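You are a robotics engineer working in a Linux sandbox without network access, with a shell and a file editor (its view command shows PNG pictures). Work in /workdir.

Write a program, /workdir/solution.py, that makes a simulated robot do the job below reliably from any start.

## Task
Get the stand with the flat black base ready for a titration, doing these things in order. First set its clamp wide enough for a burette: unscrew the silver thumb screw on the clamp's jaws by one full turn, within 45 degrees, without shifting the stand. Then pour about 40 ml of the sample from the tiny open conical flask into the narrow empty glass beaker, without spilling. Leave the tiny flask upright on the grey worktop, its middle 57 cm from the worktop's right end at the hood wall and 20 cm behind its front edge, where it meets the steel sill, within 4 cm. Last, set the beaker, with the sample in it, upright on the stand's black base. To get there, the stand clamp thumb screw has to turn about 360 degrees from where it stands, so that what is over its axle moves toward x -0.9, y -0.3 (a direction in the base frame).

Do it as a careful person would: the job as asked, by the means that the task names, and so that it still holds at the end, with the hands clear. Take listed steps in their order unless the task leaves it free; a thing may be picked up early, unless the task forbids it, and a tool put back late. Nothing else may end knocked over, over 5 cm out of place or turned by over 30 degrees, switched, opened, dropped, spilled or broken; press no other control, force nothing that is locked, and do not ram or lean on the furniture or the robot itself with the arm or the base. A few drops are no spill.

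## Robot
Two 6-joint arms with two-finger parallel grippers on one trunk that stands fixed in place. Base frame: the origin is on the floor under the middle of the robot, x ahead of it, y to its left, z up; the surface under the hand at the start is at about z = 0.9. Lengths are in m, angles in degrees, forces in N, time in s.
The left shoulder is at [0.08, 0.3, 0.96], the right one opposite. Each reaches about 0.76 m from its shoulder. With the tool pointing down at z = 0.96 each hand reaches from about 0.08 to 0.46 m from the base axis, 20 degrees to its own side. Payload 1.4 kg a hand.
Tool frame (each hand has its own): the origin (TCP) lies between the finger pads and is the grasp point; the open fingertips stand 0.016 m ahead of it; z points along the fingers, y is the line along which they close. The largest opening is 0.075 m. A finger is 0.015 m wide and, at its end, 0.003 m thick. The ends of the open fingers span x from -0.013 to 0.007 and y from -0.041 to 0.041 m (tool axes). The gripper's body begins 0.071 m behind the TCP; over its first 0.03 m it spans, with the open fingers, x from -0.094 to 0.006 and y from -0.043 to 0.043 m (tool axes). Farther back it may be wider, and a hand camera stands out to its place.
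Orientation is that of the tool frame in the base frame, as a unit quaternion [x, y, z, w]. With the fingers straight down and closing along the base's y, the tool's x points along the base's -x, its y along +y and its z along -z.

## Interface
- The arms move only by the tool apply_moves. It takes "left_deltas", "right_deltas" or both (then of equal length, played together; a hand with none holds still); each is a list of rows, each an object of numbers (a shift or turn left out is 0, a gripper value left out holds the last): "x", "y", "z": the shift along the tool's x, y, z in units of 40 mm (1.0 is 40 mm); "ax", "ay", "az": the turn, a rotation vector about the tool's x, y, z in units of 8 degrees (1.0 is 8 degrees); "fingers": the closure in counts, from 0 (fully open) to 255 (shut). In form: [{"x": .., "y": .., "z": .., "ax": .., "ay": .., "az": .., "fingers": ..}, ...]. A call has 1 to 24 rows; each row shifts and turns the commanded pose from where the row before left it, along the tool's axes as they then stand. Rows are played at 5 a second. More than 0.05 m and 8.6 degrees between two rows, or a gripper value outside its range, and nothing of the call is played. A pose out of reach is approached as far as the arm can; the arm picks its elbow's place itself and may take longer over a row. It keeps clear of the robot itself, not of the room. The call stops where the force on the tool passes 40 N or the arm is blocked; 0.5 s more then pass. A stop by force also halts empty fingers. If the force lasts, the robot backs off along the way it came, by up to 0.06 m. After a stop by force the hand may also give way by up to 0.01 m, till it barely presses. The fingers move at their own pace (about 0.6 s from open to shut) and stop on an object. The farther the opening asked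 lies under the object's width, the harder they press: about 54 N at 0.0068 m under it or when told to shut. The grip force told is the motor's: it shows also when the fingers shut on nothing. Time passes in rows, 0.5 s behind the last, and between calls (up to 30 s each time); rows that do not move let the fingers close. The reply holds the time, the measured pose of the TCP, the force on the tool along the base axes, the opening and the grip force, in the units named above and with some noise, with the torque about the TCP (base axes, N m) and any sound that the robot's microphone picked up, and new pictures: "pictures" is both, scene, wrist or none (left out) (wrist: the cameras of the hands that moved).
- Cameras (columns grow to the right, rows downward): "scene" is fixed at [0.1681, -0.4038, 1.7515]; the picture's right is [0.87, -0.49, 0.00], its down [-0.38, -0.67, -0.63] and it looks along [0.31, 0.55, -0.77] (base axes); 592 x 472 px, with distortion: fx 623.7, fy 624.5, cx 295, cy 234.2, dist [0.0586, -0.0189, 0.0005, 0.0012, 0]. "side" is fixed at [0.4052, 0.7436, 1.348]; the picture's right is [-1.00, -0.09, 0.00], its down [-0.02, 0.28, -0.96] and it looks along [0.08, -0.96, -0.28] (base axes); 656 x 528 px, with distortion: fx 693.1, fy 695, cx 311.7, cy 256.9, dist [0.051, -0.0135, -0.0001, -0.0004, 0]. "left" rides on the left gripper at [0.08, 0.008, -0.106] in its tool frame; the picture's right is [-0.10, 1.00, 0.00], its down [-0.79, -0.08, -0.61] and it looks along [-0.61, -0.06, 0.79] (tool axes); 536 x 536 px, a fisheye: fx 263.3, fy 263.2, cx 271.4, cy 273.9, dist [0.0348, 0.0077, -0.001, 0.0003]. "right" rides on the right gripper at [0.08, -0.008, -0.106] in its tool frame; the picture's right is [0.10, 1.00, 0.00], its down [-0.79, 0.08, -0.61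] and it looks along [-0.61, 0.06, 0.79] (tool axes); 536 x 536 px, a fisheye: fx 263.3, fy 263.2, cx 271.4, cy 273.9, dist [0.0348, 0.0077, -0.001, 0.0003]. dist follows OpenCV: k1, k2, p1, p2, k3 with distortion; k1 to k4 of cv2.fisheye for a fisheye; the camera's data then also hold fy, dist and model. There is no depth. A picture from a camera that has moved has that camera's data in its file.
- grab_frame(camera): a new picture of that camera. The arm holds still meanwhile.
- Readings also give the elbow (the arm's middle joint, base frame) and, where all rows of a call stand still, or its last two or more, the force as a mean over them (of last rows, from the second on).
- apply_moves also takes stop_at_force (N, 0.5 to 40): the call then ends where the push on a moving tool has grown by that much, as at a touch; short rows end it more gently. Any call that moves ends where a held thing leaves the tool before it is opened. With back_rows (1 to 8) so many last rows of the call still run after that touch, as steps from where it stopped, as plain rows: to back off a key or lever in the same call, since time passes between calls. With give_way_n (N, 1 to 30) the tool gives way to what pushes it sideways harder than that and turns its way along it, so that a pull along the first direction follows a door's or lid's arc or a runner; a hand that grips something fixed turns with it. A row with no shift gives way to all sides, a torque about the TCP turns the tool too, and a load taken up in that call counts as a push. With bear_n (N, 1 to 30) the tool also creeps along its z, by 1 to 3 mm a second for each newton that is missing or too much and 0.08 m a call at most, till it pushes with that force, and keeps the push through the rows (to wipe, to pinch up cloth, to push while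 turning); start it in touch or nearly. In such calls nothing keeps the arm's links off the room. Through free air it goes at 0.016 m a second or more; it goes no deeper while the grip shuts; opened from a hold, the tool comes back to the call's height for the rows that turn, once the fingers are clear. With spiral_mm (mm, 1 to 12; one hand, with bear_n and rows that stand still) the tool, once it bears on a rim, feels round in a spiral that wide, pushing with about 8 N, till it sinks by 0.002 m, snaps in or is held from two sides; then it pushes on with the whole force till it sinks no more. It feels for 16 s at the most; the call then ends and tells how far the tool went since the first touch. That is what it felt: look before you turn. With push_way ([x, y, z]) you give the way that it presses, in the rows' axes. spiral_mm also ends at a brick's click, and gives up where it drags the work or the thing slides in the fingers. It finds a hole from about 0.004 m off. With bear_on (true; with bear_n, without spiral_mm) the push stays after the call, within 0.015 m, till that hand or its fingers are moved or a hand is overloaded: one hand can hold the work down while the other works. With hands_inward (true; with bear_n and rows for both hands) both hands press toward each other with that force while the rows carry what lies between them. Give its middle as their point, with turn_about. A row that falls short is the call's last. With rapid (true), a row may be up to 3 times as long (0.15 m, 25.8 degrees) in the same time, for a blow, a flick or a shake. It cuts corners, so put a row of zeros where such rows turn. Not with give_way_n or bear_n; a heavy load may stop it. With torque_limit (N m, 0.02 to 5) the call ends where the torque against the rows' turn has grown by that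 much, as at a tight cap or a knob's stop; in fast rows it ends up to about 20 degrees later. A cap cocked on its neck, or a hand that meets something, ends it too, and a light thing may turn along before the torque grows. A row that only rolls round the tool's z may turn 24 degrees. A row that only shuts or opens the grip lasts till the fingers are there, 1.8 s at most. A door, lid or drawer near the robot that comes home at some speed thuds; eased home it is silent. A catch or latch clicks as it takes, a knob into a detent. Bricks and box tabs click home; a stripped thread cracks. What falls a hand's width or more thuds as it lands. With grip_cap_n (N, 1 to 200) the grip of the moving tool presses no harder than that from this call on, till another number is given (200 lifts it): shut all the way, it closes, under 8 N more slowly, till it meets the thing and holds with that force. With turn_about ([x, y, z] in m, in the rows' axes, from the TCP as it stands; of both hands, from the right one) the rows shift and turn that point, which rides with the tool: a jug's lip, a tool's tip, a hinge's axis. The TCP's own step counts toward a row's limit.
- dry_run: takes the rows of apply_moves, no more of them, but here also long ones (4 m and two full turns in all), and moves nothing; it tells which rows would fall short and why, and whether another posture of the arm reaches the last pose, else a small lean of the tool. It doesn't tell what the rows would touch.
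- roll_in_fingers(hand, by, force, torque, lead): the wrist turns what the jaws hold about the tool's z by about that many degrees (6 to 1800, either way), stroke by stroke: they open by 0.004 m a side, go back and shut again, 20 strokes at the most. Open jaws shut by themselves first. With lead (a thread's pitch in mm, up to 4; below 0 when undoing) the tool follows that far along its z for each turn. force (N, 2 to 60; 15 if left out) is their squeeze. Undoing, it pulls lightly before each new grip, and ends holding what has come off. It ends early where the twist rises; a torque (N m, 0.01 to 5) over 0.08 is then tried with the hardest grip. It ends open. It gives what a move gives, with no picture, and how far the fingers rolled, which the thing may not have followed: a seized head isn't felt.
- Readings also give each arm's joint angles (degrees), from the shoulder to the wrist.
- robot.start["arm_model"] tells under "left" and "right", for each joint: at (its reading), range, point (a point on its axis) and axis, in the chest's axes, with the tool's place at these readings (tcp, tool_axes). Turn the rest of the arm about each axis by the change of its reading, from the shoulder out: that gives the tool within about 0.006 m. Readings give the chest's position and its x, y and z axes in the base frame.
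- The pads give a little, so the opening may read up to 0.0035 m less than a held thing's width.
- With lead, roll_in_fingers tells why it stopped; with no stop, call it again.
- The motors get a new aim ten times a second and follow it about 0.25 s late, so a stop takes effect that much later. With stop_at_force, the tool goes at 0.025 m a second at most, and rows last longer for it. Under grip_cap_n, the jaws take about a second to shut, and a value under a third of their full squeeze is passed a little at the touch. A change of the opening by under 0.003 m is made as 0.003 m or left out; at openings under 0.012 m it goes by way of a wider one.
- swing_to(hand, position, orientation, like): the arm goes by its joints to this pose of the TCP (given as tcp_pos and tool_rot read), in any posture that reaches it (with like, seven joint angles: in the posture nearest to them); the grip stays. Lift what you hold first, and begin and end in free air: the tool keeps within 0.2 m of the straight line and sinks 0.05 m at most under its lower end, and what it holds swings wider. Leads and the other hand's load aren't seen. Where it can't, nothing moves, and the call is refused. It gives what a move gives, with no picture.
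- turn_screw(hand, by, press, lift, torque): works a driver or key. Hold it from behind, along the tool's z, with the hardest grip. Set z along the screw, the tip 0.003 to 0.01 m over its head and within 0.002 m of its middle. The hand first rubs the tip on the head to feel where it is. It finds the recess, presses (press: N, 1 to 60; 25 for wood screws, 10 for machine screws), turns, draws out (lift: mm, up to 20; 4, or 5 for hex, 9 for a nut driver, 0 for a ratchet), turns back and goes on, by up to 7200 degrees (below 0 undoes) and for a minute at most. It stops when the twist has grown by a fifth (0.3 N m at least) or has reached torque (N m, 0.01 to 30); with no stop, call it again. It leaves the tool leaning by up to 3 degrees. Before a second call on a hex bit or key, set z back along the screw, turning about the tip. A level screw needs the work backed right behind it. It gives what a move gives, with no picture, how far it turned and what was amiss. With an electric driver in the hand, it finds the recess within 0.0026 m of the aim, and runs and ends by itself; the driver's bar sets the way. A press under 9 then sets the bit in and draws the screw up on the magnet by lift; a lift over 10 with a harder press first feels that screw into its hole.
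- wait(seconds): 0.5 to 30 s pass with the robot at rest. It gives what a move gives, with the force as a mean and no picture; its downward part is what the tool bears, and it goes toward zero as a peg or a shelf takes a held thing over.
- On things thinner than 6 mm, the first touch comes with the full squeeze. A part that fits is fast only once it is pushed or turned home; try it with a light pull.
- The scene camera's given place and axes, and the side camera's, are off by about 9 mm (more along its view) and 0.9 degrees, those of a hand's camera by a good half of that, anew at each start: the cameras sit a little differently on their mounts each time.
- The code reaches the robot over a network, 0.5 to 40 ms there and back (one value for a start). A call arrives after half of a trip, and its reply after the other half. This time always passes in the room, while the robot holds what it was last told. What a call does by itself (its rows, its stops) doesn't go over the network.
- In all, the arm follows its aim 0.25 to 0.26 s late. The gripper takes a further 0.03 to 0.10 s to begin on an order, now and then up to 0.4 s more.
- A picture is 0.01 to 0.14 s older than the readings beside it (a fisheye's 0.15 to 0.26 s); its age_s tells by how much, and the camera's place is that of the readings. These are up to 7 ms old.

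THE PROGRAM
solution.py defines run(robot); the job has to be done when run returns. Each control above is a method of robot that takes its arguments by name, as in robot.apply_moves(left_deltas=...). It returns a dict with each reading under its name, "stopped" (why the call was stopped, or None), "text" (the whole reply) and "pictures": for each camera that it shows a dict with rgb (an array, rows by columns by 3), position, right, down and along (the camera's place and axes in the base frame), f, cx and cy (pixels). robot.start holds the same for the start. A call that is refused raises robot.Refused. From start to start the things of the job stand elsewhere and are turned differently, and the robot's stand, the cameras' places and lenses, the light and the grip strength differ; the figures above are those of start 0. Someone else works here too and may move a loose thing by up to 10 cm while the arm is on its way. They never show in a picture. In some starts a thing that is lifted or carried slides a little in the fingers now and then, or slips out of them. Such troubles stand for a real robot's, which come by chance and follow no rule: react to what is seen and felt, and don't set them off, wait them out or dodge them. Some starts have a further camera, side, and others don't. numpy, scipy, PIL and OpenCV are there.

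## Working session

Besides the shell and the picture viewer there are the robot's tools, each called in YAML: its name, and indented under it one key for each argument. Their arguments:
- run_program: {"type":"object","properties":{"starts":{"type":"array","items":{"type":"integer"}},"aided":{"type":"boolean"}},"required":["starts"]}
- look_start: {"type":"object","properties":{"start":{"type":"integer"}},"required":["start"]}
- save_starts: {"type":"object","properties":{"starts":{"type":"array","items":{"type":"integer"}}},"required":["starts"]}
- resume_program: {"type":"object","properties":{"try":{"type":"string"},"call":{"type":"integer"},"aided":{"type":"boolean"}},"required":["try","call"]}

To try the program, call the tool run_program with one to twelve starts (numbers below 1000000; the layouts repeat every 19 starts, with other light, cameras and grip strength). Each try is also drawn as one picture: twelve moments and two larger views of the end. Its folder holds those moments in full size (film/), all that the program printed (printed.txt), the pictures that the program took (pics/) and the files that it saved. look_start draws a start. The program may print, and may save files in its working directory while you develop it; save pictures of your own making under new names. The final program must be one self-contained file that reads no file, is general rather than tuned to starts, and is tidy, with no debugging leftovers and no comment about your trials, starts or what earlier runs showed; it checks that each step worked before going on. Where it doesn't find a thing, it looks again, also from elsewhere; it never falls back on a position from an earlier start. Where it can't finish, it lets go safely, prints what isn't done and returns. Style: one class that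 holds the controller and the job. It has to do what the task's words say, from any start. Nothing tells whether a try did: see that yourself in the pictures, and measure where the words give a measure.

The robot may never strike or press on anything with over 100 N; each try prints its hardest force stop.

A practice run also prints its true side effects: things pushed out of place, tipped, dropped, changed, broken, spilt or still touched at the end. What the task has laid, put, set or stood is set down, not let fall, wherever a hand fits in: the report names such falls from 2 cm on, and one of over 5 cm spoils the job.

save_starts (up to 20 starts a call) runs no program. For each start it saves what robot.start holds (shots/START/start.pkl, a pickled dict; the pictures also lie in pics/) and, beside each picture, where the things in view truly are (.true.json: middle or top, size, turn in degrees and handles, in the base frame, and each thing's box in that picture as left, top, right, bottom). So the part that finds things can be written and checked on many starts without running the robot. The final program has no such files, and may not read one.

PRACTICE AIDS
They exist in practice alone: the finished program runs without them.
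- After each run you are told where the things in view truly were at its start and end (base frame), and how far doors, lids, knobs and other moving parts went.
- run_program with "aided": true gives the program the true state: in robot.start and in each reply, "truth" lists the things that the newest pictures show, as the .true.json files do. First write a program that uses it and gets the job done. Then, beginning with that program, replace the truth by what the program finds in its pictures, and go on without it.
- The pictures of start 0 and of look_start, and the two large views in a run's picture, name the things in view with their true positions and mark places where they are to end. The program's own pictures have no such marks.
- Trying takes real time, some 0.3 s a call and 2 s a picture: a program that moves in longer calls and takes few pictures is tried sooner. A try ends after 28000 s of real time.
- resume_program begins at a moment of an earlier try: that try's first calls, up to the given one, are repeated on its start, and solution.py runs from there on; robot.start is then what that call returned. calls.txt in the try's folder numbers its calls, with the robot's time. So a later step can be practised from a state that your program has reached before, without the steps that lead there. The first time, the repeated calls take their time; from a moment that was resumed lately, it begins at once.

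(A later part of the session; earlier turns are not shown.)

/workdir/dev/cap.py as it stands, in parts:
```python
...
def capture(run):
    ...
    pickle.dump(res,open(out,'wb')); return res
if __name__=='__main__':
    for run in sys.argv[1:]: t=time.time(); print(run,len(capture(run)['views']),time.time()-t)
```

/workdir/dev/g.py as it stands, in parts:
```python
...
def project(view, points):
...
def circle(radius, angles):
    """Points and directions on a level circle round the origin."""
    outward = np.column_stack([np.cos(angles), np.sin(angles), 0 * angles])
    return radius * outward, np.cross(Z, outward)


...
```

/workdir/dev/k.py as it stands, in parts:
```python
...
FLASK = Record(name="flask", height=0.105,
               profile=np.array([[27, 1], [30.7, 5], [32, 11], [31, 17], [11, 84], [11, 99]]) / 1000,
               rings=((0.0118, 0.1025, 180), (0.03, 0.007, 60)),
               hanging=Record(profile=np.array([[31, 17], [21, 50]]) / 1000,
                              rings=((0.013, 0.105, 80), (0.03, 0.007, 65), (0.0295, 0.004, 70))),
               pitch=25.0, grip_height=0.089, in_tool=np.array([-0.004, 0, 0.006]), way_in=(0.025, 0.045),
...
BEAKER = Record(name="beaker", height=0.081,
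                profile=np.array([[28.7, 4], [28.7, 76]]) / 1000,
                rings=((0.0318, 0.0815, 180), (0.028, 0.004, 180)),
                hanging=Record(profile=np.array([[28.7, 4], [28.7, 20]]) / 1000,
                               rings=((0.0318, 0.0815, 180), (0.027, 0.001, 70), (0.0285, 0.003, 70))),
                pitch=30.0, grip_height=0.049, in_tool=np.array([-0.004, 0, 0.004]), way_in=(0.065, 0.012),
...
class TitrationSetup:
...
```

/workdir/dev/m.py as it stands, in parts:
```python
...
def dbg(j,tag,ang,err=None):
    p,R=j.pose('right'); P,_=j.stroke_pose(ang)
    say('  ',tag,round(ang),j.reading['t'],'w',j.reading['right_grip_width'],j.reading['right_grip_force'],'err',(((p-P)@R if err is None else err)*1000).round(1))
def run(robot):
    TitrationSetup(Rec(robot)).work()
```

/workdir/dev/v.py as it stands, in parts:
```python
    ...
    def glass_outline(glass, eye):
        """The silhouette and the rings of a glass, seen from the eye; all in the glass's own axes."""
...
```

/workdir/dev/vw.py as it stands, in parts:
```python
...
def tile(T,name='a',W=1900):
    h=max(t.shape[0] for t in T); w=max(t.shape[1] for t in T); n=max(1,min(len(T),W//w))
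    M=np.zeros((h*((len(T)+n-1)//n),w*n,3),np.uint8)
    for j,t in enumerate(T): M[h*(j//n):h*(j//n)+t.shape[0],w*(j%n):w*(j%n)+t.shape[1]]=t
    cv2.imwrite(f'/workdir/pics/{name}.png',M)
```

run_program:
  starts: [33,53,17,101,102,103,104,105]
  aided: true

```text
start 33: the program crashed; ended at 346 s after 199 calls; force stops 0; side effects: none; picture: runs/019_start33/film.png
truly, at the start (base frame, m): stand clamp thumb screw middle [0.557, -0.192, 1.11], turned to 0.0 degrees (shut 0.0, open 720.0); tiny conical flask middle [0.48, 0.057, 0.953], turned 92.0 degrees; narrow beaker middle [0.507, -0.033, 0.941], turned -87.0 degrees; hood worktop middle [0.725, 0.805, 0.885], turned -90.0 degrees; retort stand base top [0.517, -0.187, 0.919], turned -90.0 degrees; heat knob middle [0.429, 0.235, 0.966], turned to 0.0 degrees (shut 0.0, open 270.0); pump plug middle [0.291, -0.605, 0.985], turned -117.0 degrees; cold water valve middle [0.28, -0.601, 1.135], turned to 180.0 degrees (shut 0.0, open 180.0); stir knob middle [0.429, 0.14, 0.966], turned to 90.0 degrees (shut 0.0, open 270.0); air valve middle [0.28, -0.601, 1.209], turned to -0.0 degrees (shut 0.0, open 180.0); pliers handle middle [0.457, -0.468, 0.907], turned to -0.0 degrees (shut 0.0, open 24.0); spare hose middle [0.427, -0.36, 0.892]; hotplate stirrer middle [0.513, 0.188, 1.15], turned -90.0 degrees; pliers middle [0.471, -0.441, 0.907], turned 173.0 degrees; large flask middle [0.548, 0.19, 1.101], turned -104.0 degrees; nitrogen valve middle [0.28, -0.601, 1.279], turned to -0.0 degrees (shut 0.0, open 180.0)
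truly, at the end (base frame, m): stand clamp thumb screw middle [0.557, -0.192, 1.11], turned to 0.0 degrees (shut 0.0, open 720.0); tiny conical flask middle [0.593, 0.007, 0.953], turned 61.0 degrees; narrow beaker middle [0.499, -0.182, 0.961], turned -117.0 degrees; hood worktop middle [0.725, 0.805, 0.885], turned -90.0 degrees; retort stand base top [0.517, -0.187, 0.919], turned -90.0 degrees; stand clamp jaw middle [0.527, -0.174, 1.109], turned to 0.1 degrees (shut 0.0, open 55.0); retort stand middle [0.529, -0.165, 1.21], turned -90.0 degrees; stir knob middle [0.429, 0.14, 0.966], turned to 90.0 degrees (shut 0.0, open 270.0); hotplate power switch middle [0.499, 0.108, 0.929], turned to 11.0 degrees (shut -11.0, open 11.0); spare hose middle [0.427, -0.36, 0.892]; large flask middle [0.548, 0.19, 1.101], turned -104.0 degrees; cold water valve middle [0.28, -0.601, 1.135], turned to 180.0 degrees (shut 0.0, open 180.0); hotplate stirrer middle [0.513, 0.188, 1.15], turned -90.0 degrees; thermometer middle [0.548, 0.186, 1.166], turned -135.0 degrees; air valve middle [0.28, -0.601, 1.209], turned to -0.0 degrees (shut 0.0, open 180.0); heat knob middle [0.429, 0.235, 0.966], turned to 0.0 degrees (shut 0.0, open 270.0)
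truly, parts that move: stand clamp thumb screw turns from 0 (shut) to 720 (open) degrees: 0 at the start, 0 to 0 on the way, 0 at the end; heat knob turns from 0 (shut) to 270 (open) degrees: 0 at the start, 0 to 0 on the way, 0 at the end; cold water valve turns from 0 (shut) to 180 (open) degrees: 180 at the start, 180 to 180 on the way, 180 at the end; stir knob turns from 0 (shut) to 270 (open) degrees: 90 at the start, 90 to 90 on the way, 90 at the end; air valve turns from 0 (shut) to 180 (open) degrees: -0 at the start, -0 to -0 on the way, -0 at the end; pliers handle turns from 0 (shut) to 24 (open) degrees: -0 at the start, -0 to -0 on the way, -0 at the end; nitrogen valve turns from 0 (shut) to 180 (open) degrees: -0 at the start, -0 to -0 on the way, -0 at the end; stand clamp jaw turns from 0 (shut) to 55 (open) degrees: 0.1 at the start, 0.1 to 0.1 on the way, 0.1 at the end
Traceback (most recent call last):
  File "solution.py", line 1136, in run
    TitrationSetup(Rec(robot)).work()
    ~~~~~~~~~~~~~~~~~~~~~~~~~~~~~~~^^
  File "solution.py", line 1108, in work
    self.serve_sample()
    ~~~~~~~~~~~~~~~~~^^
  File "solution.py", line 1084, in serve_sample
    views = self.survey_glassware()
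  File "solution.py", line 857, in survey_glassware
    raise Trouble("the flask and the beaker were not both found standing")
<run_path>.Trouble: the flask and the beaker were not both found standing

start 53: the program ran to its end; ended at 354 s after 210 calls; force stops 0; side effects: none; picture: runs/019_start53/film.png
truly, at the start (base frame, m): stand clamp thumb screw middle [0.557, -0.092, 1.11], turned to 0.0 degrees (shut 0.0, open 720.0); tiny conical flask middle [0.531, 0.153, 0.953], turned 106.0 degrees; narrow beaker middle [0.433, 0.092, 0.941], turned 78.0 degrees; hood worktop middle [0.725, 0.905, 0.885], turned -90.0 degrees; retort stand base top [0.517, -0.087, 0.919], turned -90.0 degrees; heat knob middle [0.429, 0.335, 0.966], turned to 0.0 degrees (shut 0.0, open 270.0); pliers middle [0.471, -0.341, 0.907], turned 173.0 degrees; spare hose middle [0.427, -0.26, 0.892]; stir knob middle [0.429, 0.24, 0.966], turned to 90.0 degrees (shut 0.0, open 270.0); pliers handle middle [0.457, -0.368, 0.907], turned to -0.0 degrees (shut 0.0, open 24.0); funnel adaptor middle [0.58, -0.329, 1.059], turned -90.0 degrees; filter flask middle [0.58, -0.321, 0.975], turned -90.0 degrees; funnel clamp middle [0.58, -0.366, 1.09], turned -90.0 degrees; white wipe middle [0.492, -0.436, 0.901], its own corners [[0.436, -0.409, 0.901], [0.439, -0.409, 0.902], [0.548, -0.412, 0.902], [0.545, -0.412, 0.901]], 55% lying open; filter funnel middle [0.58, -0.322, 1.167], turned -62.0 degrees; hotplate stirrer middle [0.513, 0.288, 1.15], turned -90.0 degrees
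truly, at the end (base frame, m): stand clamp thumb screw middle [0.557, -0.092, 1.11], turned to 0.0 degrees (shut 0.0, open 720.0); tiny conical flask middle [0.6, 0.1, 0.953], turned 75.0 degrees; narrow beaker middle [0.503, -0.08, 0.961], turned 57.0 degrees; hood worktop middle [0.725, 0.905, 0.885], turned -90.0 degrees; retort stand base top [0.517, -0.087, 0.919], turned -90.0 degrees; cold water valve middle [0.28, -0.501, 1.135], turned to 180.0 degrees (shut 0.0, open 180.0); air valve middle [0.28, -0.501, 1.209], turned to -0.0 degrees (shut 0.0, open 180.0); pump plug middle [0.291, -0.505, 0.985], turned -117.0 degrees; heat knob middle [0.429, 0.336, 0.966], turned to 0.0 degrees (shut 0.0, open 270.0); stir knob middle [0.429, 0.241, 0.966], turned to 90.0 degrees (shut 0.0, open 270.0); nitrogen valve middle [0.28, -0.501, 1.279], turned to -0.0 degrees (shut 0.0, open 180.0); spare hose middle [0.427, -0.26, 0.892]; pliers middle [0.471, -0.341, 0.907], turned 173.0 degrees; pliers handle middle [0.457, -0.368, 0.907], turned to -0.0 degrees (shut 0.0, open 24.0); large flask middle [0.548, 0.29, 1.101], turned -104.0 degrees; thermometer middle [0.548, 0.286, 1.166], turned -135.0 degrees
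truly, parts that move: stand clamp thumb screw turns from 0 (shut) to 720 (open) degrees: 0 at the start, 0 to 0 on the way, 0 at the end; heat knob turns from 0 (shut) to 270 (open) degrees: 0 at the start, 0 to 0 on the way, 0 at the end; stir knob turns from 0 (shut) to 270 (open) degrees: 90 at the start, 90 to 90 on the way, 90 at the end; pliers handle turns from 0 (shut) to 24 (open) degrees: -0 at the start, -0 to -0 on the way, -0 at the end; cold water valve turns from 0 (shut) to 180 (open) degrees: 180 at the start, 180 to 180 on the way, 180 at the end; air valve turns from 0 (shut) to 180 (open) degrees: -0 at the start, -0 to -0 on the way, -0 at the end; stand clamp jaw turns from 0 (shut) to 55 (open) degrees: 0.1 at the start, 0.1 to 0.1 on the way, 0.1 at the end; hotplate power switch turns from -11 (shut) to 11 (open) degrees: 11 at the start, 11 to 11 on the way, 11 at the end

start 17: the program ran to its end; ended at 309 s after 180 calls; force stops 0; side effects: none; picture: runs/019_start17/film.png
truly, at the start (base frame, m): stand clamp thumb screw middle [0.557, -0.092, 1.11], turned to 0.0 degrees (shut 0.0, open 720.0); tiny conical flask middle [0.5, 0.162, 0.953], turned 173.0 degrees; narrow beaker middle [0.442, 0.062, 0.941], turned -109.0 degrees; hood worktop middle [0.725, 0.905, 0.885], turned -90.0 degrees; retort stand base top [0.517, -0.087, 0.919], turned -90.0 degrees; spare hose middle [0.427, -0.26, 0.892]; pliers middle [0.471, -0.341, 0.907], turned 173.0 degrees; pliers handle middle [0.457, -0.368, 0.907], turned to -0.0 degrees (shut 0.0, open 24.0); funnel adaptor middle [0.58, -0.329, 1.059], turned -90.0 degrees; filter flask middle [0.58, -0.321, 0.975], turned -90.0 degrees; funnel clamp middle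 [0.58, -0.366, 1.09], turned -90.0 degrees; white wipe middle [0.492, -0.436, 0.901], its own corners [[0.436, -0.409, 0.901], [0.439, -0.409, 0.902], [0.548, -0.412, 0.902], [0.545, -0.412, 0.901]], 55% lying open; filter funnel middle [0.58, -0.322, 1.167], turned -62.0 degrees; pump plug middle [0.291, -0.505, 0.985], turned -117.0 degrees; spout cap middle [0.615, -0.414, 1.032], turned -172.0 degrees; cold water valve middle [0.28, -0.501, 1.135], turned to 180.0 degrees (shut 0.0, open 180.0)
truly, at the end (base frame, m): stand clamp thumb screw middle [0.557, -0.092, 1.11], turned to 0.0 degrees (shut 0.0, open 720.0); tiny conical flask middle [0.605, 0.113, 0.953], turned 158.0 degrees; narrow beaker middle [0.503, -0.079, 0.961], turned -127.0 degrees; hood worktop middle [0.725, 0.905, 0.885], turned -90.0 degrees; retort stand base top [0.517, -0.087, 0.919], turned -90.0 degrees; cold water valve middle [0.28, -0.501, 1.135], turned to 180.0 degrees (shut 0.0, open 180.0); air valve middle [0.28, -0.501, 1.209], turned to -0.0 degrees (shut 0.0, open 180.0); heat knob middle [0.429, 0.335, 0.966], turned to 0.0 degrees (shut 0.0, open 270.0); pump plug middle [0.291, -0.505, 0.985], turned -117.0 degrees; nitrogen valve middle [0.28, -0.501, 1.279], turned to -0.0 degrees (shut 0.0, open 180.0); stir knob middle [0.429, 0.24, 0.966], turned to 90.0 degrees (shut 0.0, open 270.0); spare hose middle [0.427, -0.26, 0.892]; pliers middle [0.471, -0.341, 0.907], turned 173.0 degrees; pliers handle middle [0.457, -0.368, 0.907], turned to -0.0 degrees (shut 0.0, open 24.0); large flask middle [0.548, 0.29, 1.101], turned -104.0 degrees; thermometer middle [0.548, 0.286, 1.166], turned -135.0 degrees
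truly, parts that move: stand clamp thumb screw turns from 0 (shut) to 720 (open) degrees: 0 at the start, 0 to 0 on the way, 0 at the end; pliers handle turns from 0 (shut) to 24 (open) degrees: -0 at the start, -0 to -0 on the way, -0 at the end; cold water valve turns from 0 (shut) to 180 (open) degrees: 180 at the start, 180 to 180 on the way, 180 at the end; air valve turns from 0 (shut) to 180 (open) degrees: -0 at the start, -0 to -0 on the way, -0 at the end; stir knob turns from 0 (shut) to 270 (open) degrees: 90 at the start, 90 to 90 on the way, 90 at the end; heat knob turns from 0 (shut) to 270 (open) degrees: 0 at the start, 0 to 0 on the way, 0 at the end; stand clamp jaw turns from 0 (shut) to 55 (open) degrees: 0.1 at the start, 0.1 to 0.1 on the way, 0.1 at the end; hotplate power switch turns from -11 (shut) to 11 (open) degrees: 11 at the start, 11 to 11 on the way, 11 at the end

start 101: the program crashed; ended at 294 s after 179 calls; force stops 0; side effects: none; picture: runs/019_start101/film.png
truly, at the start (base frame, m): stand clamp thumb screw middle [0.607, -0.142, 1.11], turned to 0.0 degrees (shut 0.0, open 720.0); tiny conical flask middle [0.578, 0.11, 0.953], turned -3.0 degrees; narrow beaker middle [0.491, 0.031, 0.941], turned -20.0 degrees; hood worktop middle [0.775, 0.855, 0.885], turned -90.0 degrees; retort stand base top [0.567, -0.137, 0.919], turned -90.0 degrees; spare hose middle [0.477, -0.311, 0.892]; heat knob middle [0.479, 0.285, 0.966], turned to 0.0 degrees (shut 0.0, open 270.0); stir knob middle [0.479, 0.19, 0.966], turned to 90.0 degrees (shut 0.0, open 270.0); pliers middle [0.521, -0.391, 0.907], turned 173.0 degrees; pliers handle middle [0.507, -0.418, 0.907], turned to -0.0 degrees (shut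 0.0, open 24.0); pump plug middle [0.341, -0.555, 0.985], turned -117.0 degrees; hotplate stirrer middle [0.563, 0.238, 1.15], turned -90.0 degrees; white wipe middle [0.542, -0.486, 0.901], its own corners [[0.486, -0.459, 0.901], [0.489, -0.459, 0.902], [0.598, -0.462, 0.902], [0.595, -0.462, 0.901]], 55% lying open; filter flask middle [0.63, -0.371, 0.975], turned -90.0 degrees; retort stand middle [0.579, -0.115, 1.21], turned -90.0 degrees; large flask middle [0.598, 0.24, 1.101], turned -104.0 degrees
truly, at the end (base frame, m): stand clamp thumb screw middle [0.607, -0.142, 1.11], turned to 0.0 degrees (shut 0.0, open 720.0); tiny conical flask middle [0.66, 0.059, 0.953], turned -9.0 degrees; narrow beaker middle [0.556, -0.132, 0.961], turned -19.0 degrees; hood worktop middle [0.775, 0.855, 0.885], turned -90.0 degrees; retort stand base top [0.567, -0.137, 0.919], turned -90.0 degrees; stand clamp jaw middle [0.577, -0.124, 1.109], turned to 0.1 degrees (shut 0.0, open 55.0); retort stand middle [0.579, -0.115, 1.21], turned -90.0 degrees; stir knob middle [0.479, 0.19, 0.966], turned to 90.0 degrees (shut 0.0, open 270.0); hotplate power switch middle [0.549, 0.158, 0.929], turned to 11.0 degrees (shut -11.0, open 11.0); cold water valve middle [0.33, -0.551, 1.135], turned to 180.0 degrees (shut 0.0, open 180.0); large flask middle [0.598, 0.24, 1.101], turned -104.0 degrees; air valve middle [0.33, -0.551, 1.209], turned to -0.0 degrees (shut 0.0, open 180.0); hotplate stirrer middle [0.563, 0.238, 1.15], turned -90.0 degrees; thermometer middle [0.598, 0.236, 1.166], turned -135.0 degrees; pump plug middle [0.341, -0.555, 0.985], turned -117.0 degrees; nitrogen valve middle [0.33, -0.551, 1.279], turned to -0.0 degrees (shut 0.0, open 180.0)
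truly, parts that move: stand clamp thumb screw turns from 0 (shut) to 720 (open) degrees: 0 at the start, 0 to 0 on the way, 0 at the end; heat knob turns from 0 (shut) to 270 (open) degrees: 0 at the start, 0 to 0 on the way, 0 at the end; stir knob turns from 0 (shut) to 270 (open) degrees: 90 at the start, 90 to 90 on the way, 90 at the end; pliers handle turns from 0 (shut) to 24 (open) degrees: -0 at the start, -0 to -0 on the way, -0 at the end; cold water valve turns from 0 (shut) to 180 (open) degrees: 180 at the start, 180 to 180 on the way, 180 at the end; air valve turns from 0 (shut) to 180 (open) degrees: -0 at the start, -0 to -0 on the way, -0 at the end; nitrogen valve turns from 0 (shut) to 180 (open) degrees: -0 at the start, -0 to -0 on the way, -0 at the end; stand clamp jaw turns from 0 (shut) to 55 (open) degrees: 0.1 at the start, 0.1 to 0.1 on the way, 0.1 at the end
Traceback (most recent call last):
  File "solution.py", line 1136, in run
    TitrationSetup(Rec(robot)).work()
    ~~~~~~~~~~~~~~~~~~~~~~~~~~~~~~~^^
  File "solution.py", line 1108, in work
    self.serve_sample()
    ~~~~~~~~~~~~~~~~~^^
  File "solution.py", line 1084, in serve_sample
    views = self.survey_glassware()
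  File "solution.py", line 857, in survey_glassware
    raise Trouble("the flask and the beaker were not both found standing")
<run_path>.Trouble: the flask and the beaker were not both found standing

start 102: the program ran to its end; ended at 289 s after 170 calls; force stops 0; side effects: none; picture: runs/019_start102/film.png
truly, at the start (base frame, m): stand clamp thumb screw middle [0.557, -0.092, 1.11], turned to 0.0 degrees (shut 0.0, open 720.0); tiny conical flask middle [0.491, 0.16, 0.953], turned -14.0 degrees; narrow beaker middle [0.503, 0.057, 0.941], turned 112.0 degrees; hood worktop middle [0.725, 0.905, 0.885], turned -90.0 degrees; retort stand base top [0.517, -0.087, 0.919], turned -90.0 degrees; heat knob middle [0.429, 0.335, 0.966], turned to 0.0 degrees (shut 0.0, open 270.0); pliers middle [0.471, -0.341, 0.907], turned 173.0 degrees; spare hose middle [0.427, -0.26, 0.892]; stir knob middle [0.429, 0.24, 0.966], turned to 90.0 degrees (shut 0.0, open 270.0); pliers handle middle [0.457, -0.368, 0.907], turned to -0.0 degrees (shut 0.0, open 24.0); funnel adaptor middle [0.58, -0.329, 1.059], turned -90.0 degrees; filter flask middle [0.58, -0.321, 0.975], turned -90.0 degrees; funnel clamp middle [0.58, -0.366, 1.09], turned -90.0 degrees; white wipe middle [0.492, -0.436, 0.901], its own corners [[0.436, -0.409, 0.901], [0.439, -0.409, 0.902], [0.548, -0.412, 0.902], [0.545, -0.412, 0.901]], 55% lying open; filter funnel middle [0.58, -0.322, 1.167], turned -62.0 degrees; hotplate stirrer middle [0.513, 0.288, 1.15], turned -90.0 degrees
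truly, at the end (base frame, m): stand clamp thumb screw middle [0.557, -0.092, 1.11], turned to 0.0 degrees (shut 0.0, open 720.0); tiny conical flask middle [0.609, 0.102, 0.953], turned -18.0 degrees; narrow beaker middle [0.503, -0.08, 0.961], turned 112.0 degrees; hood worktop middle [0.725, 0.905, 0.885], turned -90.0 degrees; retort stand base top [0.517, -0.087, 0.919], turned -90.0 degrees; cold water valve middle [0.28, -0.501, 1.135], turned to 180.0 degrees (shut 0.0, open 180.0); air valve middle [0.28, -0.501, 1.209], turned to -0.0 degrees (shut 0.0, open 180.0); heat knob middle [0.429, 0.335, 0.966], turned to 0.0 degrees (shut 0.0, open 270.0); stir knob middle [0.429, 0.24, 0.966], turned to 90.0 degrees (shut 0.0, open 270.0); pump plug middle [0.291, -0.505, 0.985], turned -117.0 degrees; nitrogen valve middle [0.28, -0.501, 1.279], turned to -0.0 degrees (shut 0.0, open 180.0); spare hose middle [0.427, -0.26, 0.892]; large flask middle [0.548, 0.29, 1.101], turned -104.0 degrees; thermometer middle [0.548, 0.286, 1.166], turned -135.0 degrees; pliers middle [0.471, -0.341, 0.907], turned 173.0 degrees; pliers handle middle [0.457, -0.368, 0.907], turned to -0.0 degrees (shut 0.0, open 24.0)
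truly, parts that move: stand clamp thumb screw turns from 0 (shut) to 720 (open) degrees: 0 at the start, 0 to 0 on the way, 0 at the end; heat knob turns from 0 (shut) to 270 (open) degrees: 0 at the start, 0 to 0 on the way, 0 at the end; stir knob turns from 0 (shut) to 270 (open) degrees: 90 at the start, 90 to 90 on the way, 90 at the end; pliers handle turns from 0 (shut) to 24 (open) degrees: -0 at the start, -0 to -0 on the way, -0 at the end; cold water valve turns from 0 (shut) to 180 (open) degrees: 180 at the start, 180 to 180 on the way, 180 at the end; air valve turns from 0 (shut) to 180 (open) degrees: -0 at the start, -0 to -0 on the way, -0 at the end; stand clamp jaw turns from 0 (shut) to 55 (open) degrees: 0.1 at the start, 0.1 to 0.1 on the way, 0.1 at the end; hotplate power switch turns from -11 (shut) to 11 (open) degrees: 11 at the start, 11 to 11 on the way, 11 at the end

start 103: the program crashed; ended at 284 s after 174 calls; force stops 0; side effects: none; picture: runs/019_start103/film.png
truly, at the start (base frame, m): stand clamp thumb screw middle [0.557, -0.192, 1.11], turned to 0.0 degrees (shut 0.0, open 720.0); tiny conical flask middle [0.516, 0.061, 0.953], turned -80.0 degrees; narrow beaker middle [0.447, -0.043, 0.941], turned -61.0 degrees; hood worktop middle [0.725, 0.805, 0.885], turned -90.0 degrees; retort stand base top [0.517, -0.187, 0.919], turned -90.0 degrees; heat knob middle [0.429, 0.235, 0.966], turned to 0.0 degrees (shut 0.0, open 270.0); pump plug middle [0.291, -0.605, 0.985], turned -117.0 degrees; cold water valve middle [0.28, -0.601, 1.135], turned to 180.0 degrees (shut 0.0, open 180.0); stir knob middle [0.429, 0.14, 0.966], turned to 90.0 degrees (shut 0.0, open 270.0); air valve middle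 [0.28, -0.601, 1.209], turned to -0.0 degrees (shut 0.0, open 180.0); pliers handle middle [0.457, -0.468, 0.907], turned to -0.0 degrees (shut 0.0, open 24.0); hotplate stirrer middle [0.513, 0.188, 1.15], turned -90.0 degrees; spare hose middle [0.427, -0.36, 0.892]; pliers middle [0.471, -0.441, 0.907], turned 173.0 degrees; large flask middle [0.548, 0.19, 1.101], turned -104.0 degrees; nitrogen valve middle [0.28, -0.601, 1.279], turned to -0.0 degrees (shut 0.0, open 180.0)
truly, at the end (base frame, m): stand clamp thumb screw middle [0.557, -0.192, 1.11], turned to 0.0 degrees (shut 0.0, open 720.0); tiny conical flask middle [0.609, 0.008, 0.953], turned -101.0 degrees; narrow beaker middle [0.503, -0.181, 0.961], turned -61.0 degrees; hood worktop middle [0.725, 0.805, 0.885], turned -90.0 degrees; retort stand base top [0.517, -0.187, 0.919], turned -90.0 degrees; stand clamp jaw middle [0.527, -0.174, 1.109], turned to 0.1 degrees (shut 0.0, open 55.0); retort stand middle [0.529, -0.165, 1.21], turned -90.0 degrees; stir knob middle [0.429, 0.14, 0.966], turned to 90.0 degrees (shut 0.0, open 270.0); hotplate power switch middle [0.499, 0.108, 0.929], turned to 11.0 degrees (shut -11.0, open 11.0); large flask middle [0.548, 0.19, 1.101], turned -104.0 degrees; hotplate stirrer middle [0.513, 0.188, 1.15], turned -90.0 degrees; thermometer middle [0.548, 0.186, 1.166], turned -135.0 degrees; spare hose middle [0.427, -0.36, 0.892]; cold water valve middle [0.28, -0.601, 1.135], turned to 180.0 degrees (shut 0.0, open 180.0); heat knob middle [0.429, 0.235, 0.966], turned to 0.0 degrees (shut 0.0, open 270.0); air valve middle [0.28, -0.601, 1.209], turned to -0.0 degrees (shut 0.0, open 180.0)
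truly, parts that move: stand clamp thumb screw turns from 0 (shut) to 720 (open) degrees: 0 at the start, 0 to 0 on the way, 0 at the end; heat knob turns from 0 (shut) to 270 (open) degrees: 0 at the start, 0 to 0 on the way, 0 at the end; cold water valve turns from 0 (shut) to 180 (open) degrees: 180 at the start, 180 to 180 on the way, 180 at the end; stir knob turns from 0 (shut) to 270 (open) degrees: 90 at the start, 90 to 90 on the way, 90 at the end; air valve turns from 0 (shut) to 180 (open) degrees: -0 at the start, -0 to -0 on the way, -0 at the end; pliers handle turns from 0 (shut) to 24 (open) degrees: -0 at the start, -0 to -0 on the way, -0 at the end; nitrogen valve turns from 0 (shut) to 180 (open) degrees: -0 at the start, -0 to -0 on the way, -0 at the end; hotplate power switch turns from -11 (shut) to 11 (open) degrees: 11 at the start, 11 to 11 on the way, 11 at the end
Traceback (most recent call last):
  File "solution.py", line 1136, in run
    TitrationSetup(Rec(robot)).work()
    ~~~~~~~~~~~~~~~~~~~~~~~~~~~~~~~^^
  File "solution.py", line 1108, in work
    self.serve_sample()
    ~~~~~~~~~~~~~~~~~^^
  File "solution.py", line 1084, in serve_sample
    views = self.survey_glassware()
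  File "solution.py", line 857, in survey_glassware
    raise Trouble("the flask and the beaker were not both found standing")
<run_path>.Trouble: the flask and the beaker were not both found standing

start 104: the program ran to its end; ended at 305 s after 174 calls; force stops 0; side effects: none; picture: runs/019_start104/film.png
truly, at the start (base frame, m): stand clamp thumb screw middle [0.607, -0.042, 1.11], turned to 0.0 degrees (shut 0.0, open 720.0); tiny conical flask middle [0.502, 0.201, 0.953], turned -175.0 degrees; narrow beaker middle [0.482, 0.107, 0.941], turned -28.0 degrees; hood worktop middle [0.775, 0.955, 0.885], turned -90.0 degrees; retort stand base top [0.567, -0.037, 0.919], turned -90.0 degrees; stir knob middle [0.479, 0.29, 0.966], turned to 90.0 degrees (shut 0.0, open 270.0); pump plug middle [0.341, -0.455, 0.985], turned -117.0 degrees; spare hose middle [0.477, -0.21, 0.892]; pliers handle middle [0.507, -0.318, 0.907], turned to -0.0 degrees (shut 0.0, open 24.0); heat knob middle [0.479, 0.385, 0.966], turned to 0.0 degrees (shut 0.0, open 270.0); pliers middle [0.521, -0.291, 0.907], turned 173.0 degrees; hotplate power switch middle [0.549, 0.258, 0.929], turned to 11.0 degrees (shut -11.0, open 11.0); white wipe middle [0.542, -0.386, 0.901], its own corners [[0.486, -0.359, 0.901], [0.489, -0.359, 0.902], [0.598, -0.362, 0.902], [0.595, -0.362, 0.901]], 55% lying open; hotplate stirrer middle [0.563, 0.338, 1.15], turned -90.0 degrees; cold water valve middle [0.33, -0.451, 1.135], turned to 180.0 degrees (shut 0.0, open 180.0); vacuum hose middle [0.366, -0.531, 0.706]
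truly, at the end (base frame, m): stand clamp thumb screw middle [0.607, -0.042, 1.11], turned to 0.0 degrees (shut 0.0, open 720.0); tiny conical flask middle [0.663, 0.15, 0.953], turned -174.0 degrees; narrow beaker middle [0.553, -0.032, 0.961], turned -28.0 degrees; hood worktop middle [0.775, 0.955, 0.885], turned -90.0 degrees; retort stand base top [0.567, -0.037, 0.919], turned -90.0 degrees; cold water valve middle [0.33, -0.451, 1.135], turned to 180.0 degrees (shut 0.0, open 180.0); air valve middle [0.33, -0.451, 1.209], turned to -0.0 degrees (shut 0.0, open 180.0); pump plug middle [0.341, -0.455, 0.985], turned -117.0 degrees; nitrogen valve middle [0.33, -0.451, 1.279], turned to -0.0 degrees (shut 0.0, open 180.0); stir knob middle [0.479, 0.29, 0.966], turned to 90.0 degrees (shut 0.0, open 270.0); heat knob middle [0.479, 0.385, 0.966], turned to 0.0 degrees (shut 0.0, open 270.0); spare hose middle [0.477, -0.21, 0.892]; pliers handle middle [0.507, -0.318, 0.907], turned to -0.0 degrees (shut 0.0, open 24.0); pliers middle [0.521, -0.291, 0.907], turned 173.0 degrees; second hood grey valve middle [0.346, -0.635, 1.108], turned to 0.0 degrees (shut 0.0, open 180.0); second hood black valve middle [0.346, -0.635, 1.186], turned to 0.0 degrees (shut 0.0, open 180.0)
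truly, parts that move: stand clamp thumb screw turns from 0 (shut) to 720 (open) degrees: 0 at the start, 0 to 0 on the way, 0 at the end; stir knob turns from 0 (shut) to 270 (open) degrees: 90 at the start, 90 to 90 on the way, 90 at the end; pliers handle turns from 0 (shut) to 24 (open) degrees: -0 at the start, -0 to -0 on the way, -0 at the end; heat knob turns from 0 (shut) to 270 (open) degrees: 0 at the start, 0 to 0 on the way, 0 at the end; hotplate power switch turns from -11 (shut) to 11 (open) degrees: 11 at the start, 11 to 11 on the way, 11 at the end; cold water valve turns from 0 (shut) to 180 (open) degrees: 180 at the start, 180 to 180 on the way, 180 at the end; air valve turns from 0 (shut) to 180 (open) degrees: -0 at the start, -0 to -0 on the way, -0 at the end; nitrogen valve turns from 0 (shut) to 180 (open) degrees: -0 at the start, -0 to -0 on the way, -0 at the end

start 105: the program crashed; ended at 289 s after 172 calls; force stops 0; side effects: none; picture: runs/019_start105/film.png
truly, at the start (base frame, m): stand clamp thumb screw middle [0.607, -0.142, 1.11], turned to 0.0 degrees (shut 0.0, open 720.0); tiny conical flask middle [0.542, 0.096, 0.953], turned 89.0 degrees; narrow beaker middle [0.48, 0.0, 0.941], turned -90.0 degrees; hood worktop middle [0.775, 0.855, 0.885], turned -90.0 degrees; retort stand base top [0.567, -0.137, 0.919], turned -90.0 degrees; spare hose middle [0.477, -0.319, 0.891]; heat knob middle [0.479, 0.285, 0.966], turned to 0.0 degrees (shut 0.0, open 270.0); stir knob middle [0.479, 0.19, 0.966], turned to 90.0 degrees (shut 0.0, open 270.0); pliers middle [0.521, -0.391, 0.907], turned 173.0 degrees; pliers handle middle [0.507, -0.418, 0.907], turned to -0.0 degrees (shut 0.0,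 open 24.0); hotplate stirrer middle [0.563, 0.238, 1.15], turned -90.0 degrees; hotplate power switch middle [0.549, 0.158, 0.929], turned to 11.0 degrees (shut -11.0, open 11.0); white wipe middle [0.542, -0.486, 0.901], its own corners [[0.486, -0.459, 0.901], [0.489, -0.459, 0.902], [0.598, -0.462, 0.902], [0.595, -0.462, 0.901]], 55% lying open; filter flask middle [0.63, -0.371, 0.975], turned -90.0 degrees; retort stand middle [0.579, -0.115, 1.21], turned -90.0 degrees; large flask middle [0.598, 0.24, 1.101], turned -104.0 degrees
truly, at the end (base frame, m): stand clamp thumb screw middle [0.607, -0.142, 1.11], turned to 0.0 degrees (shut 0.0, open 720.0); tiny conical flask middle [0.659, 0.057, 0.953], turned 84.0 degrees; narrow beaker middle [0.556, -0.128, 0.961], turned -89.0 degrees; hood worktop middle [0.775, 0.855, 0.885], turned -90.0 degrees; retort stand base top [0.567, -0.137, 0.919], turned -90.0 degrees; stand clamp jaw middle [0.577, -0.124, 1.109], turned to 0.1 degrees (shut 0.0, open 55.0); retort stand middle [0.579, -0.115, 1.21], turned -90.0 degrees; stir knob middle [0.479, 0.19, 0.966], turned to 90.0 degrees (shut 0.0, open 270.0); hotplate power switch middle [0.549, 0.158, 0.929], turned to 11.0 degrees (shut -11.0, open 11.0); cold water valve middle [0.33, -0.551, 1.135], turned to 180.0 degrees (shut 0.0, open 180.0); air valve middle [0.33, -0.551, 1.209], turned to -0.0 degrees (shut 0.0, open 180.0); large flask middle [0.598, 0.24, 1.101], turned -104.0 degrees; hotplate stirrer middle [0.563, 0.238, 1.15], turned -90.0 degrees; thermometer middle [0.598, 0.236, 1.166], turned -135.0 degrees; pump plug middle [0.341, -0.555, 0.985], turned -117.0 degrees; nitrogen valve middle [0.33, -0.551, 1.279], turned to -0.0 degrees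 (shut 0.0, open 180.0)
truly, parts that move: stand clamp thumb screw turns from 0 (shut) to 720 (open) degrees: 0 at the start, 0 to 0 on the way, 0 at the end; heat knob turns from 0 (shut) to 270 (open) degrees: 0 at the start, 0 to 0 on the way, 0 at the end; stir knob turns from 0 (shut) to 270 (open) degrees: 90 at the start, 90 to 90 on the way, 90 at the end; pliers handle turns from 0 (shut) to 24 (open) degrees: -0 at the start, -0 to -0 on the way, -0 at the end; hotplate power switch turns from -11 (shut) to 11 (open) degrees: 11 at the start, 11 to 11 on the way, 11 at the end; cold water valve turns from 0 (shut) to 180 (open) degrees: 180 at the start, 180 to 180 on the way, 180 at the end; air valve turns from 0 (shut) to 180 (open) degrees: -0 at the start, -0 to -0 on the way, -0 at the end; nitrogen valve turns from 0 (shut) to 180 (open) degrees: -0 at the start, -0 to -0 on the way, -0 at the end
Traceback (most recent call last):
  File "solution.py", line 1136, in run
    TitrationSetup(Rec(robot)).work()
    ~~~~~~~~~~~~~~~~~~~~~~~~~~~~~~~^^
  File "solution.py", line 1108, in work
    self.serve_sample()
    ~~~~~~~~~~~~~~~~~^^
  File "solution.py", line 1084, in serve_sample
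    views = self.survey_glassware()
  File "solution.py", line 857, in survey_glassware
    raise Trouble("the flask and the beaker were not both found standing")
<run_path>.Trouble: the flask and the beaker were not both found standing
```

```bash
cd /workdir/runs; cat > /workdir/dev/sm.py <<'E'
import sys,re,glob
for d in sorted(glob.glob('/workdir/runs/%s*'%sys.argv[1])):
    L=open(d+'/dbg.txt').read().split('\n'); print('==',d.split('/')[-1])
    lv=[l.split() for l in L if l.strip().startswith('level')]
    print('  lv',' '.join('%.0f:%.1f/%.0f'%(float(x[1]),float(x[3]),float(x[4])*1000) for x in lv if float(x[4])>0.008))
    sg=[(l.split()[1][0],float(l.split()[3])) for l in L if l.strip().startswith('sight')]
    sl=[float(l.split()[1])-float(l.split()[2]) for l in L if l.strip().startswith('slide')]
    gl=[re.findall(r', ([\d.]+)\)',l) for l in L if l.strip().startswith('glassware')]
    print('  sight min',*[min([s for n,s in sg if n==k],default=0) for k in 'fb'],'slide',[round(x,2) for x in sorted(sl)[:3]],'survey',' '.join('/'.join(g) for g in gl))
    an=[l.split() for l in L if l.startswith('ANGLE')]
    if an: print('  ang',' '.join('%.0f/%s'%(float(a[3]),a[4]) for a in an),'wing min',min(round(float(l.split()[1]),2) for l in L if l.startswith('wing')))
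    for l in L:
        if l.startswith(('MISHAP','TROUBLE')): print(' ',l[:150])
E
python3 /workdir/dev/sm.py 019; grep glassware 019_start101/dbg.txt | cut -c1-200
```

```text
== 019_start101
  lv 92:14.0/20 94:16.5/19 96:19.0/21 97:19.8/20 98:21.0/19 50:20.0/24
  sight min 0.249 0.166 slide [0.05, 0.07, 0.07] survey 0.27/0.28 0.28/0.28
== 019_start102
  lv 92:15.8/16 94:17.2/16 96:20.2/13 97:20.2/14 97:20.8/14 50:19.8/26
  sight min 0.259 0.185 slide [0.04, 0.04, 0.05] survey 0.29/0.3 0.23/0.19 0.32/0.27
== 019_start103
  lv 92:9.0/24 94:18.8/29 95:16.8/27 97:19.0/26 98:21.0/25 50:19.0/29
  sight min 0.292 0.226 slide [0.03, 0.03, 0.03] survey 0.31/0.28 0.29/0.27
== 019_start104
  lv 90:10.2/10 92:15.5/22 94:14.5/24 96:17.0/26 98:20.2/21 99:19.2/24 100:20.5/26 50:19.2/20
  sight min 0.248 0.163 slide [0.02, 0.06, 0.07] survey 0.26/0.25 0.24/0.23 0.3/0.25
== 019_start105
  lv 92:12.5/17 94:16.5/22 96:17.5/26 98:18.5/23 99:20.8/17 50:20.0/25
  sight min 0.259 0.187 slide [0.02, 0.04, 0.04] survey 0.28/0.24 0.27/0.26
== 019_start17
  lv 90:10.8/10 92:14.8/22 94:15.0/25 96:19.8/23 97:17.2/23 99:18.5/24 100:20.5/23 50:21.8/28
  sight min 0.246 0.208 slide [0.03, 0.03, 0.04] survey 0.3/0.26 0.28/0.28 0.28/0.27
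== 019_start33
  lv 92:13.8/18 94:16.5/25 96:19.2/20 97:19.2/20 98:19.5/19 99:18.8/17 100:20.8/15 50:22.0/27
  sight min 0.302 0.135 slide [0.04, 0.04, 0.05] survey 0.31/0.26 0.15/0.19 0.14/0.13 0.2/0.23 0.3/0.31
  MISHAP the beaker is not where it was 278.7 t[0.593, 0.007, 0.953]/0/0.9 n[0.507, -0.033, 0.941]/0/0.9
== 019_start53
  lv 94:16.0/18 96:17.2/28 98:20.5/22 50:20.8/31
  sight min 0.267 0.181 slide [-0.23, 0.05, 0.07] survey 0.29/0.26 0.27/0.29 0.28/0.27 0.3/0.27
  MISHAP the beaker is not where it was 109.0 t[0.498, 0.161, 0.979]/1/0.926 n[0.433, 0.092, 0.941]/0/0.9
  glassware 3 ('flask', array([0.572, 0.11 , 0.889]), 0.27) ('beaker', array([0.487, 0.032, 0.892]), 0.28) t[0.578, 0.11, 0.953]/0/0.9 n[0.491, 0.031, 0.941]/0/0.9
  glassware 2 ('flask', array([0.652, 0.06 , 0.889]), 0.28) ('beaker', array([0.486, 0.032, 0.893]), 0.28) t[0.66, 0.059, 0.953]/0/0.9 n[0.491, 0.031, 0.941]/0/0.9
```

```bash
cd /workdir/dev; export OMP_NUM_THREADS=1; grep -n -B12 -A3 MISHAP ../runs/019_start53/dbg.txt | cut -c1-150; grep -n -B14 MISHAP ../runs/019_start33/dbg.txt | cut -c1-190; (python3 cap.py 019_start33 019_start101 019_start102 019_start17 & python3 cap.py 019_start53 019_start103 019_start104 019_start105; wait) > cap.out 2>&1; grep -c start cap.out
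```

```text
5-    roomiest -10 [40. 35. 29.  9.  4.]
6-      sight flask 0.92 0.314 [1.5 1.  0. ]
7-      sight flask 1.0 0.33 [-1.  1.  0.]
8-      sight beaker 0.52 0.272 [ 3. -1.  0.]
9-      miss [-0.7  0.8  1.2] [0. 0. 0.]
10-      sight flask 1.0 0.267 [3.5 1.  0. ]
11-  grip 0.0274 29.5 [0.0755 0.     0.042 ] t[0.531, 0.152, 0.953]/0/0.9 n[0.433, 0.092, 0.941]/0/0.9
12-      slide 0.305 0.128 [2. 0. 0.]
13-    roomiest [-40 -60] [14. 17. 15. 21. 28. 34. 34. 37. 34. 32.]
14-    roomiest [-40.    0.    0.   -0.5] [14. 16. 20. 25. 25. 23. 21. 20. 16. 14.]
15-      slide 0.294 0.149 [2. 0. 0.]
16-      sight beaker 0.65 0.211 [  8. -10.   0.]
17:MISHAP the beaker is not where it was 109.0 t[0.498, 0.161, 0.979]/1/0.926 n[0.433, 0.092, 0.941]/0/0.9
18-    down -3.1 16.3 t[0.495, 0.162, 0.971]/1/0.918 n[0.433, 0.092, 0.941]/0/0.9
19-    down -7.0 7.4 t[0.494, 0.163, 0.962]/2/0.909 n[0.433, 0.092, 0.941]/0/0.9
20-    down -3.9 5.5 t[0.496, 0.162, 0.961]/1/0.907 n[0.433, 0.092, 0.941]/0/0.9
106-      sight beaker 0.63 0.268 [ 1.5 -3.5  0. ]
107-    down -1.4 14.2 t[0.594, 0.006, 0.969]/0/0.916 n[0.507, -0.033, 0.941]/0/0.9
108-    down 2.5 13.1 t[0.593, 0.007, 0.967]/3/0.912 n[0.507, -0.033, 0.941]/0/0.9
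109-    down 3.0 8.6 t[0.594, 0.006, 0.963]/3/0.908 n[0.507, -0.033, 0.941]/0/0.9
110-    down 2.6 3.2 t[0.593, 0.007, 0.957]/4/0.903 n[0.507, -0.033, 0.941]/0/0.9
111-    down 4.0 -0.4 t[0.594, 0.006, 0.954]/3/0.899 n[0.507, -0.033, 0.941]/0/0.9
112-    down 8.7 -0.7 t[0.595, 0.005, 0.954]/3/0.899 n[0.507, -0.033, 0.941]/0/0.9
113-  glassware 2 ('flask', array([ 0.58 , -0.016,  0.893]), 0.15) ('beaker', array([ 0.508, -0.052,  0.894]), 0.19) t[0.593, 0.007, 0.953]/0/0.9 n[0.507, -0.033, 0.941]/0/0.9
114-  glassware 2 ('flask', array([ 0.62 , -0.026,  0.89 ]), 0.14) ('beaker', array([ 0.505, -0.053,  0.892]), 0.13) t[0.593, 0.007, 0.953]/0/0.9 n[0.507, -0.033, 0.941]/0/0.9
115-  glassware 2 ('flask', array([ 0.584, -0.013,  0.887]), 0.2) ('beaker', array([ 0.505, -0.051,  0.896]), 0.23) t[0.593, 0.007, 0.953]/0/0.9 n[0.507, -0.033, 0.941]/0/0.9
116-  base [ 0.5225 -0.1864  0.9104 -0.0499] (array([ 0.5187, -0.1844,  0.9123, -0.0334]), np.float64(0.5169039964675903))
117-    roomiest 0 [40. 40. 15.  7. 18.]
118-      sight beaker 1.0 0.28 [-1. -1.  0.]
119-      sight beaker 1.0 0.135 [10.5 -1.5  0. ]
120:MISHAP the beaker is not where it was 278.7 t[0.593, 0.007, 0.953]/0/0.9 n[0.507, -0.033, 0.941]/0/0.9
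8
```

```bash
cd /workdir/dev; export OMP_NUM_THREADS=1; cat > t55.py <<'E'
from ld import *
from cap import capture
j=TitrationSetup.__new__(TitrationSetup); T=[]
def show(run,v,feet):
    im=np.ascontiguousarray(v.rgb[...,::-1]).copy()
    for g in(FLASK,BEAKER):
        f=feet[g.name]
        for u in project(v,f+j.glass_outline(g,v.p-f)[0])[::3]: cv2.circle(im,tuple(np.round(u).astype(int)),1,(0,0,255),-1)
    im=cv2.rotate(im,cv2.ROTATE_180); cv2.putText(im,'%s %d'%(run[-3:],v.call),(5,20),0,0.6,(0,255,255),2); return im
if __name__=='__main__':
  V=capture('019_start33')['views']; k=[i for i,v in enumerate(V) if v.held=='flask'][-1]
  for v in V[k+1:k+3]+V[k+5:k+6]+V[k+8:k+9]+V[k+9:k+10]: T.append(show('019_start33',v,V[k+8].feet)); print(v.call,v.t,v.p)
  V=capture('019_start53')['views']; v=[v for v in V if v.held=='flask'][1]; T.append(show('019_start53',v,v.feet))
  tile(T,W=1620)
E
python3 t55.py
```

```text
136 249.6 [0.3539 0.0143 1.0212]
138 251.8 [0.4254 0.0734 1.0774]
144 266.0 [0.2864 0.0285 1.0592]
151 278.7 [ 0.2997 -0.0463  0.9416]
157 286.5 [0.3468 0.0153 1.0274]
```

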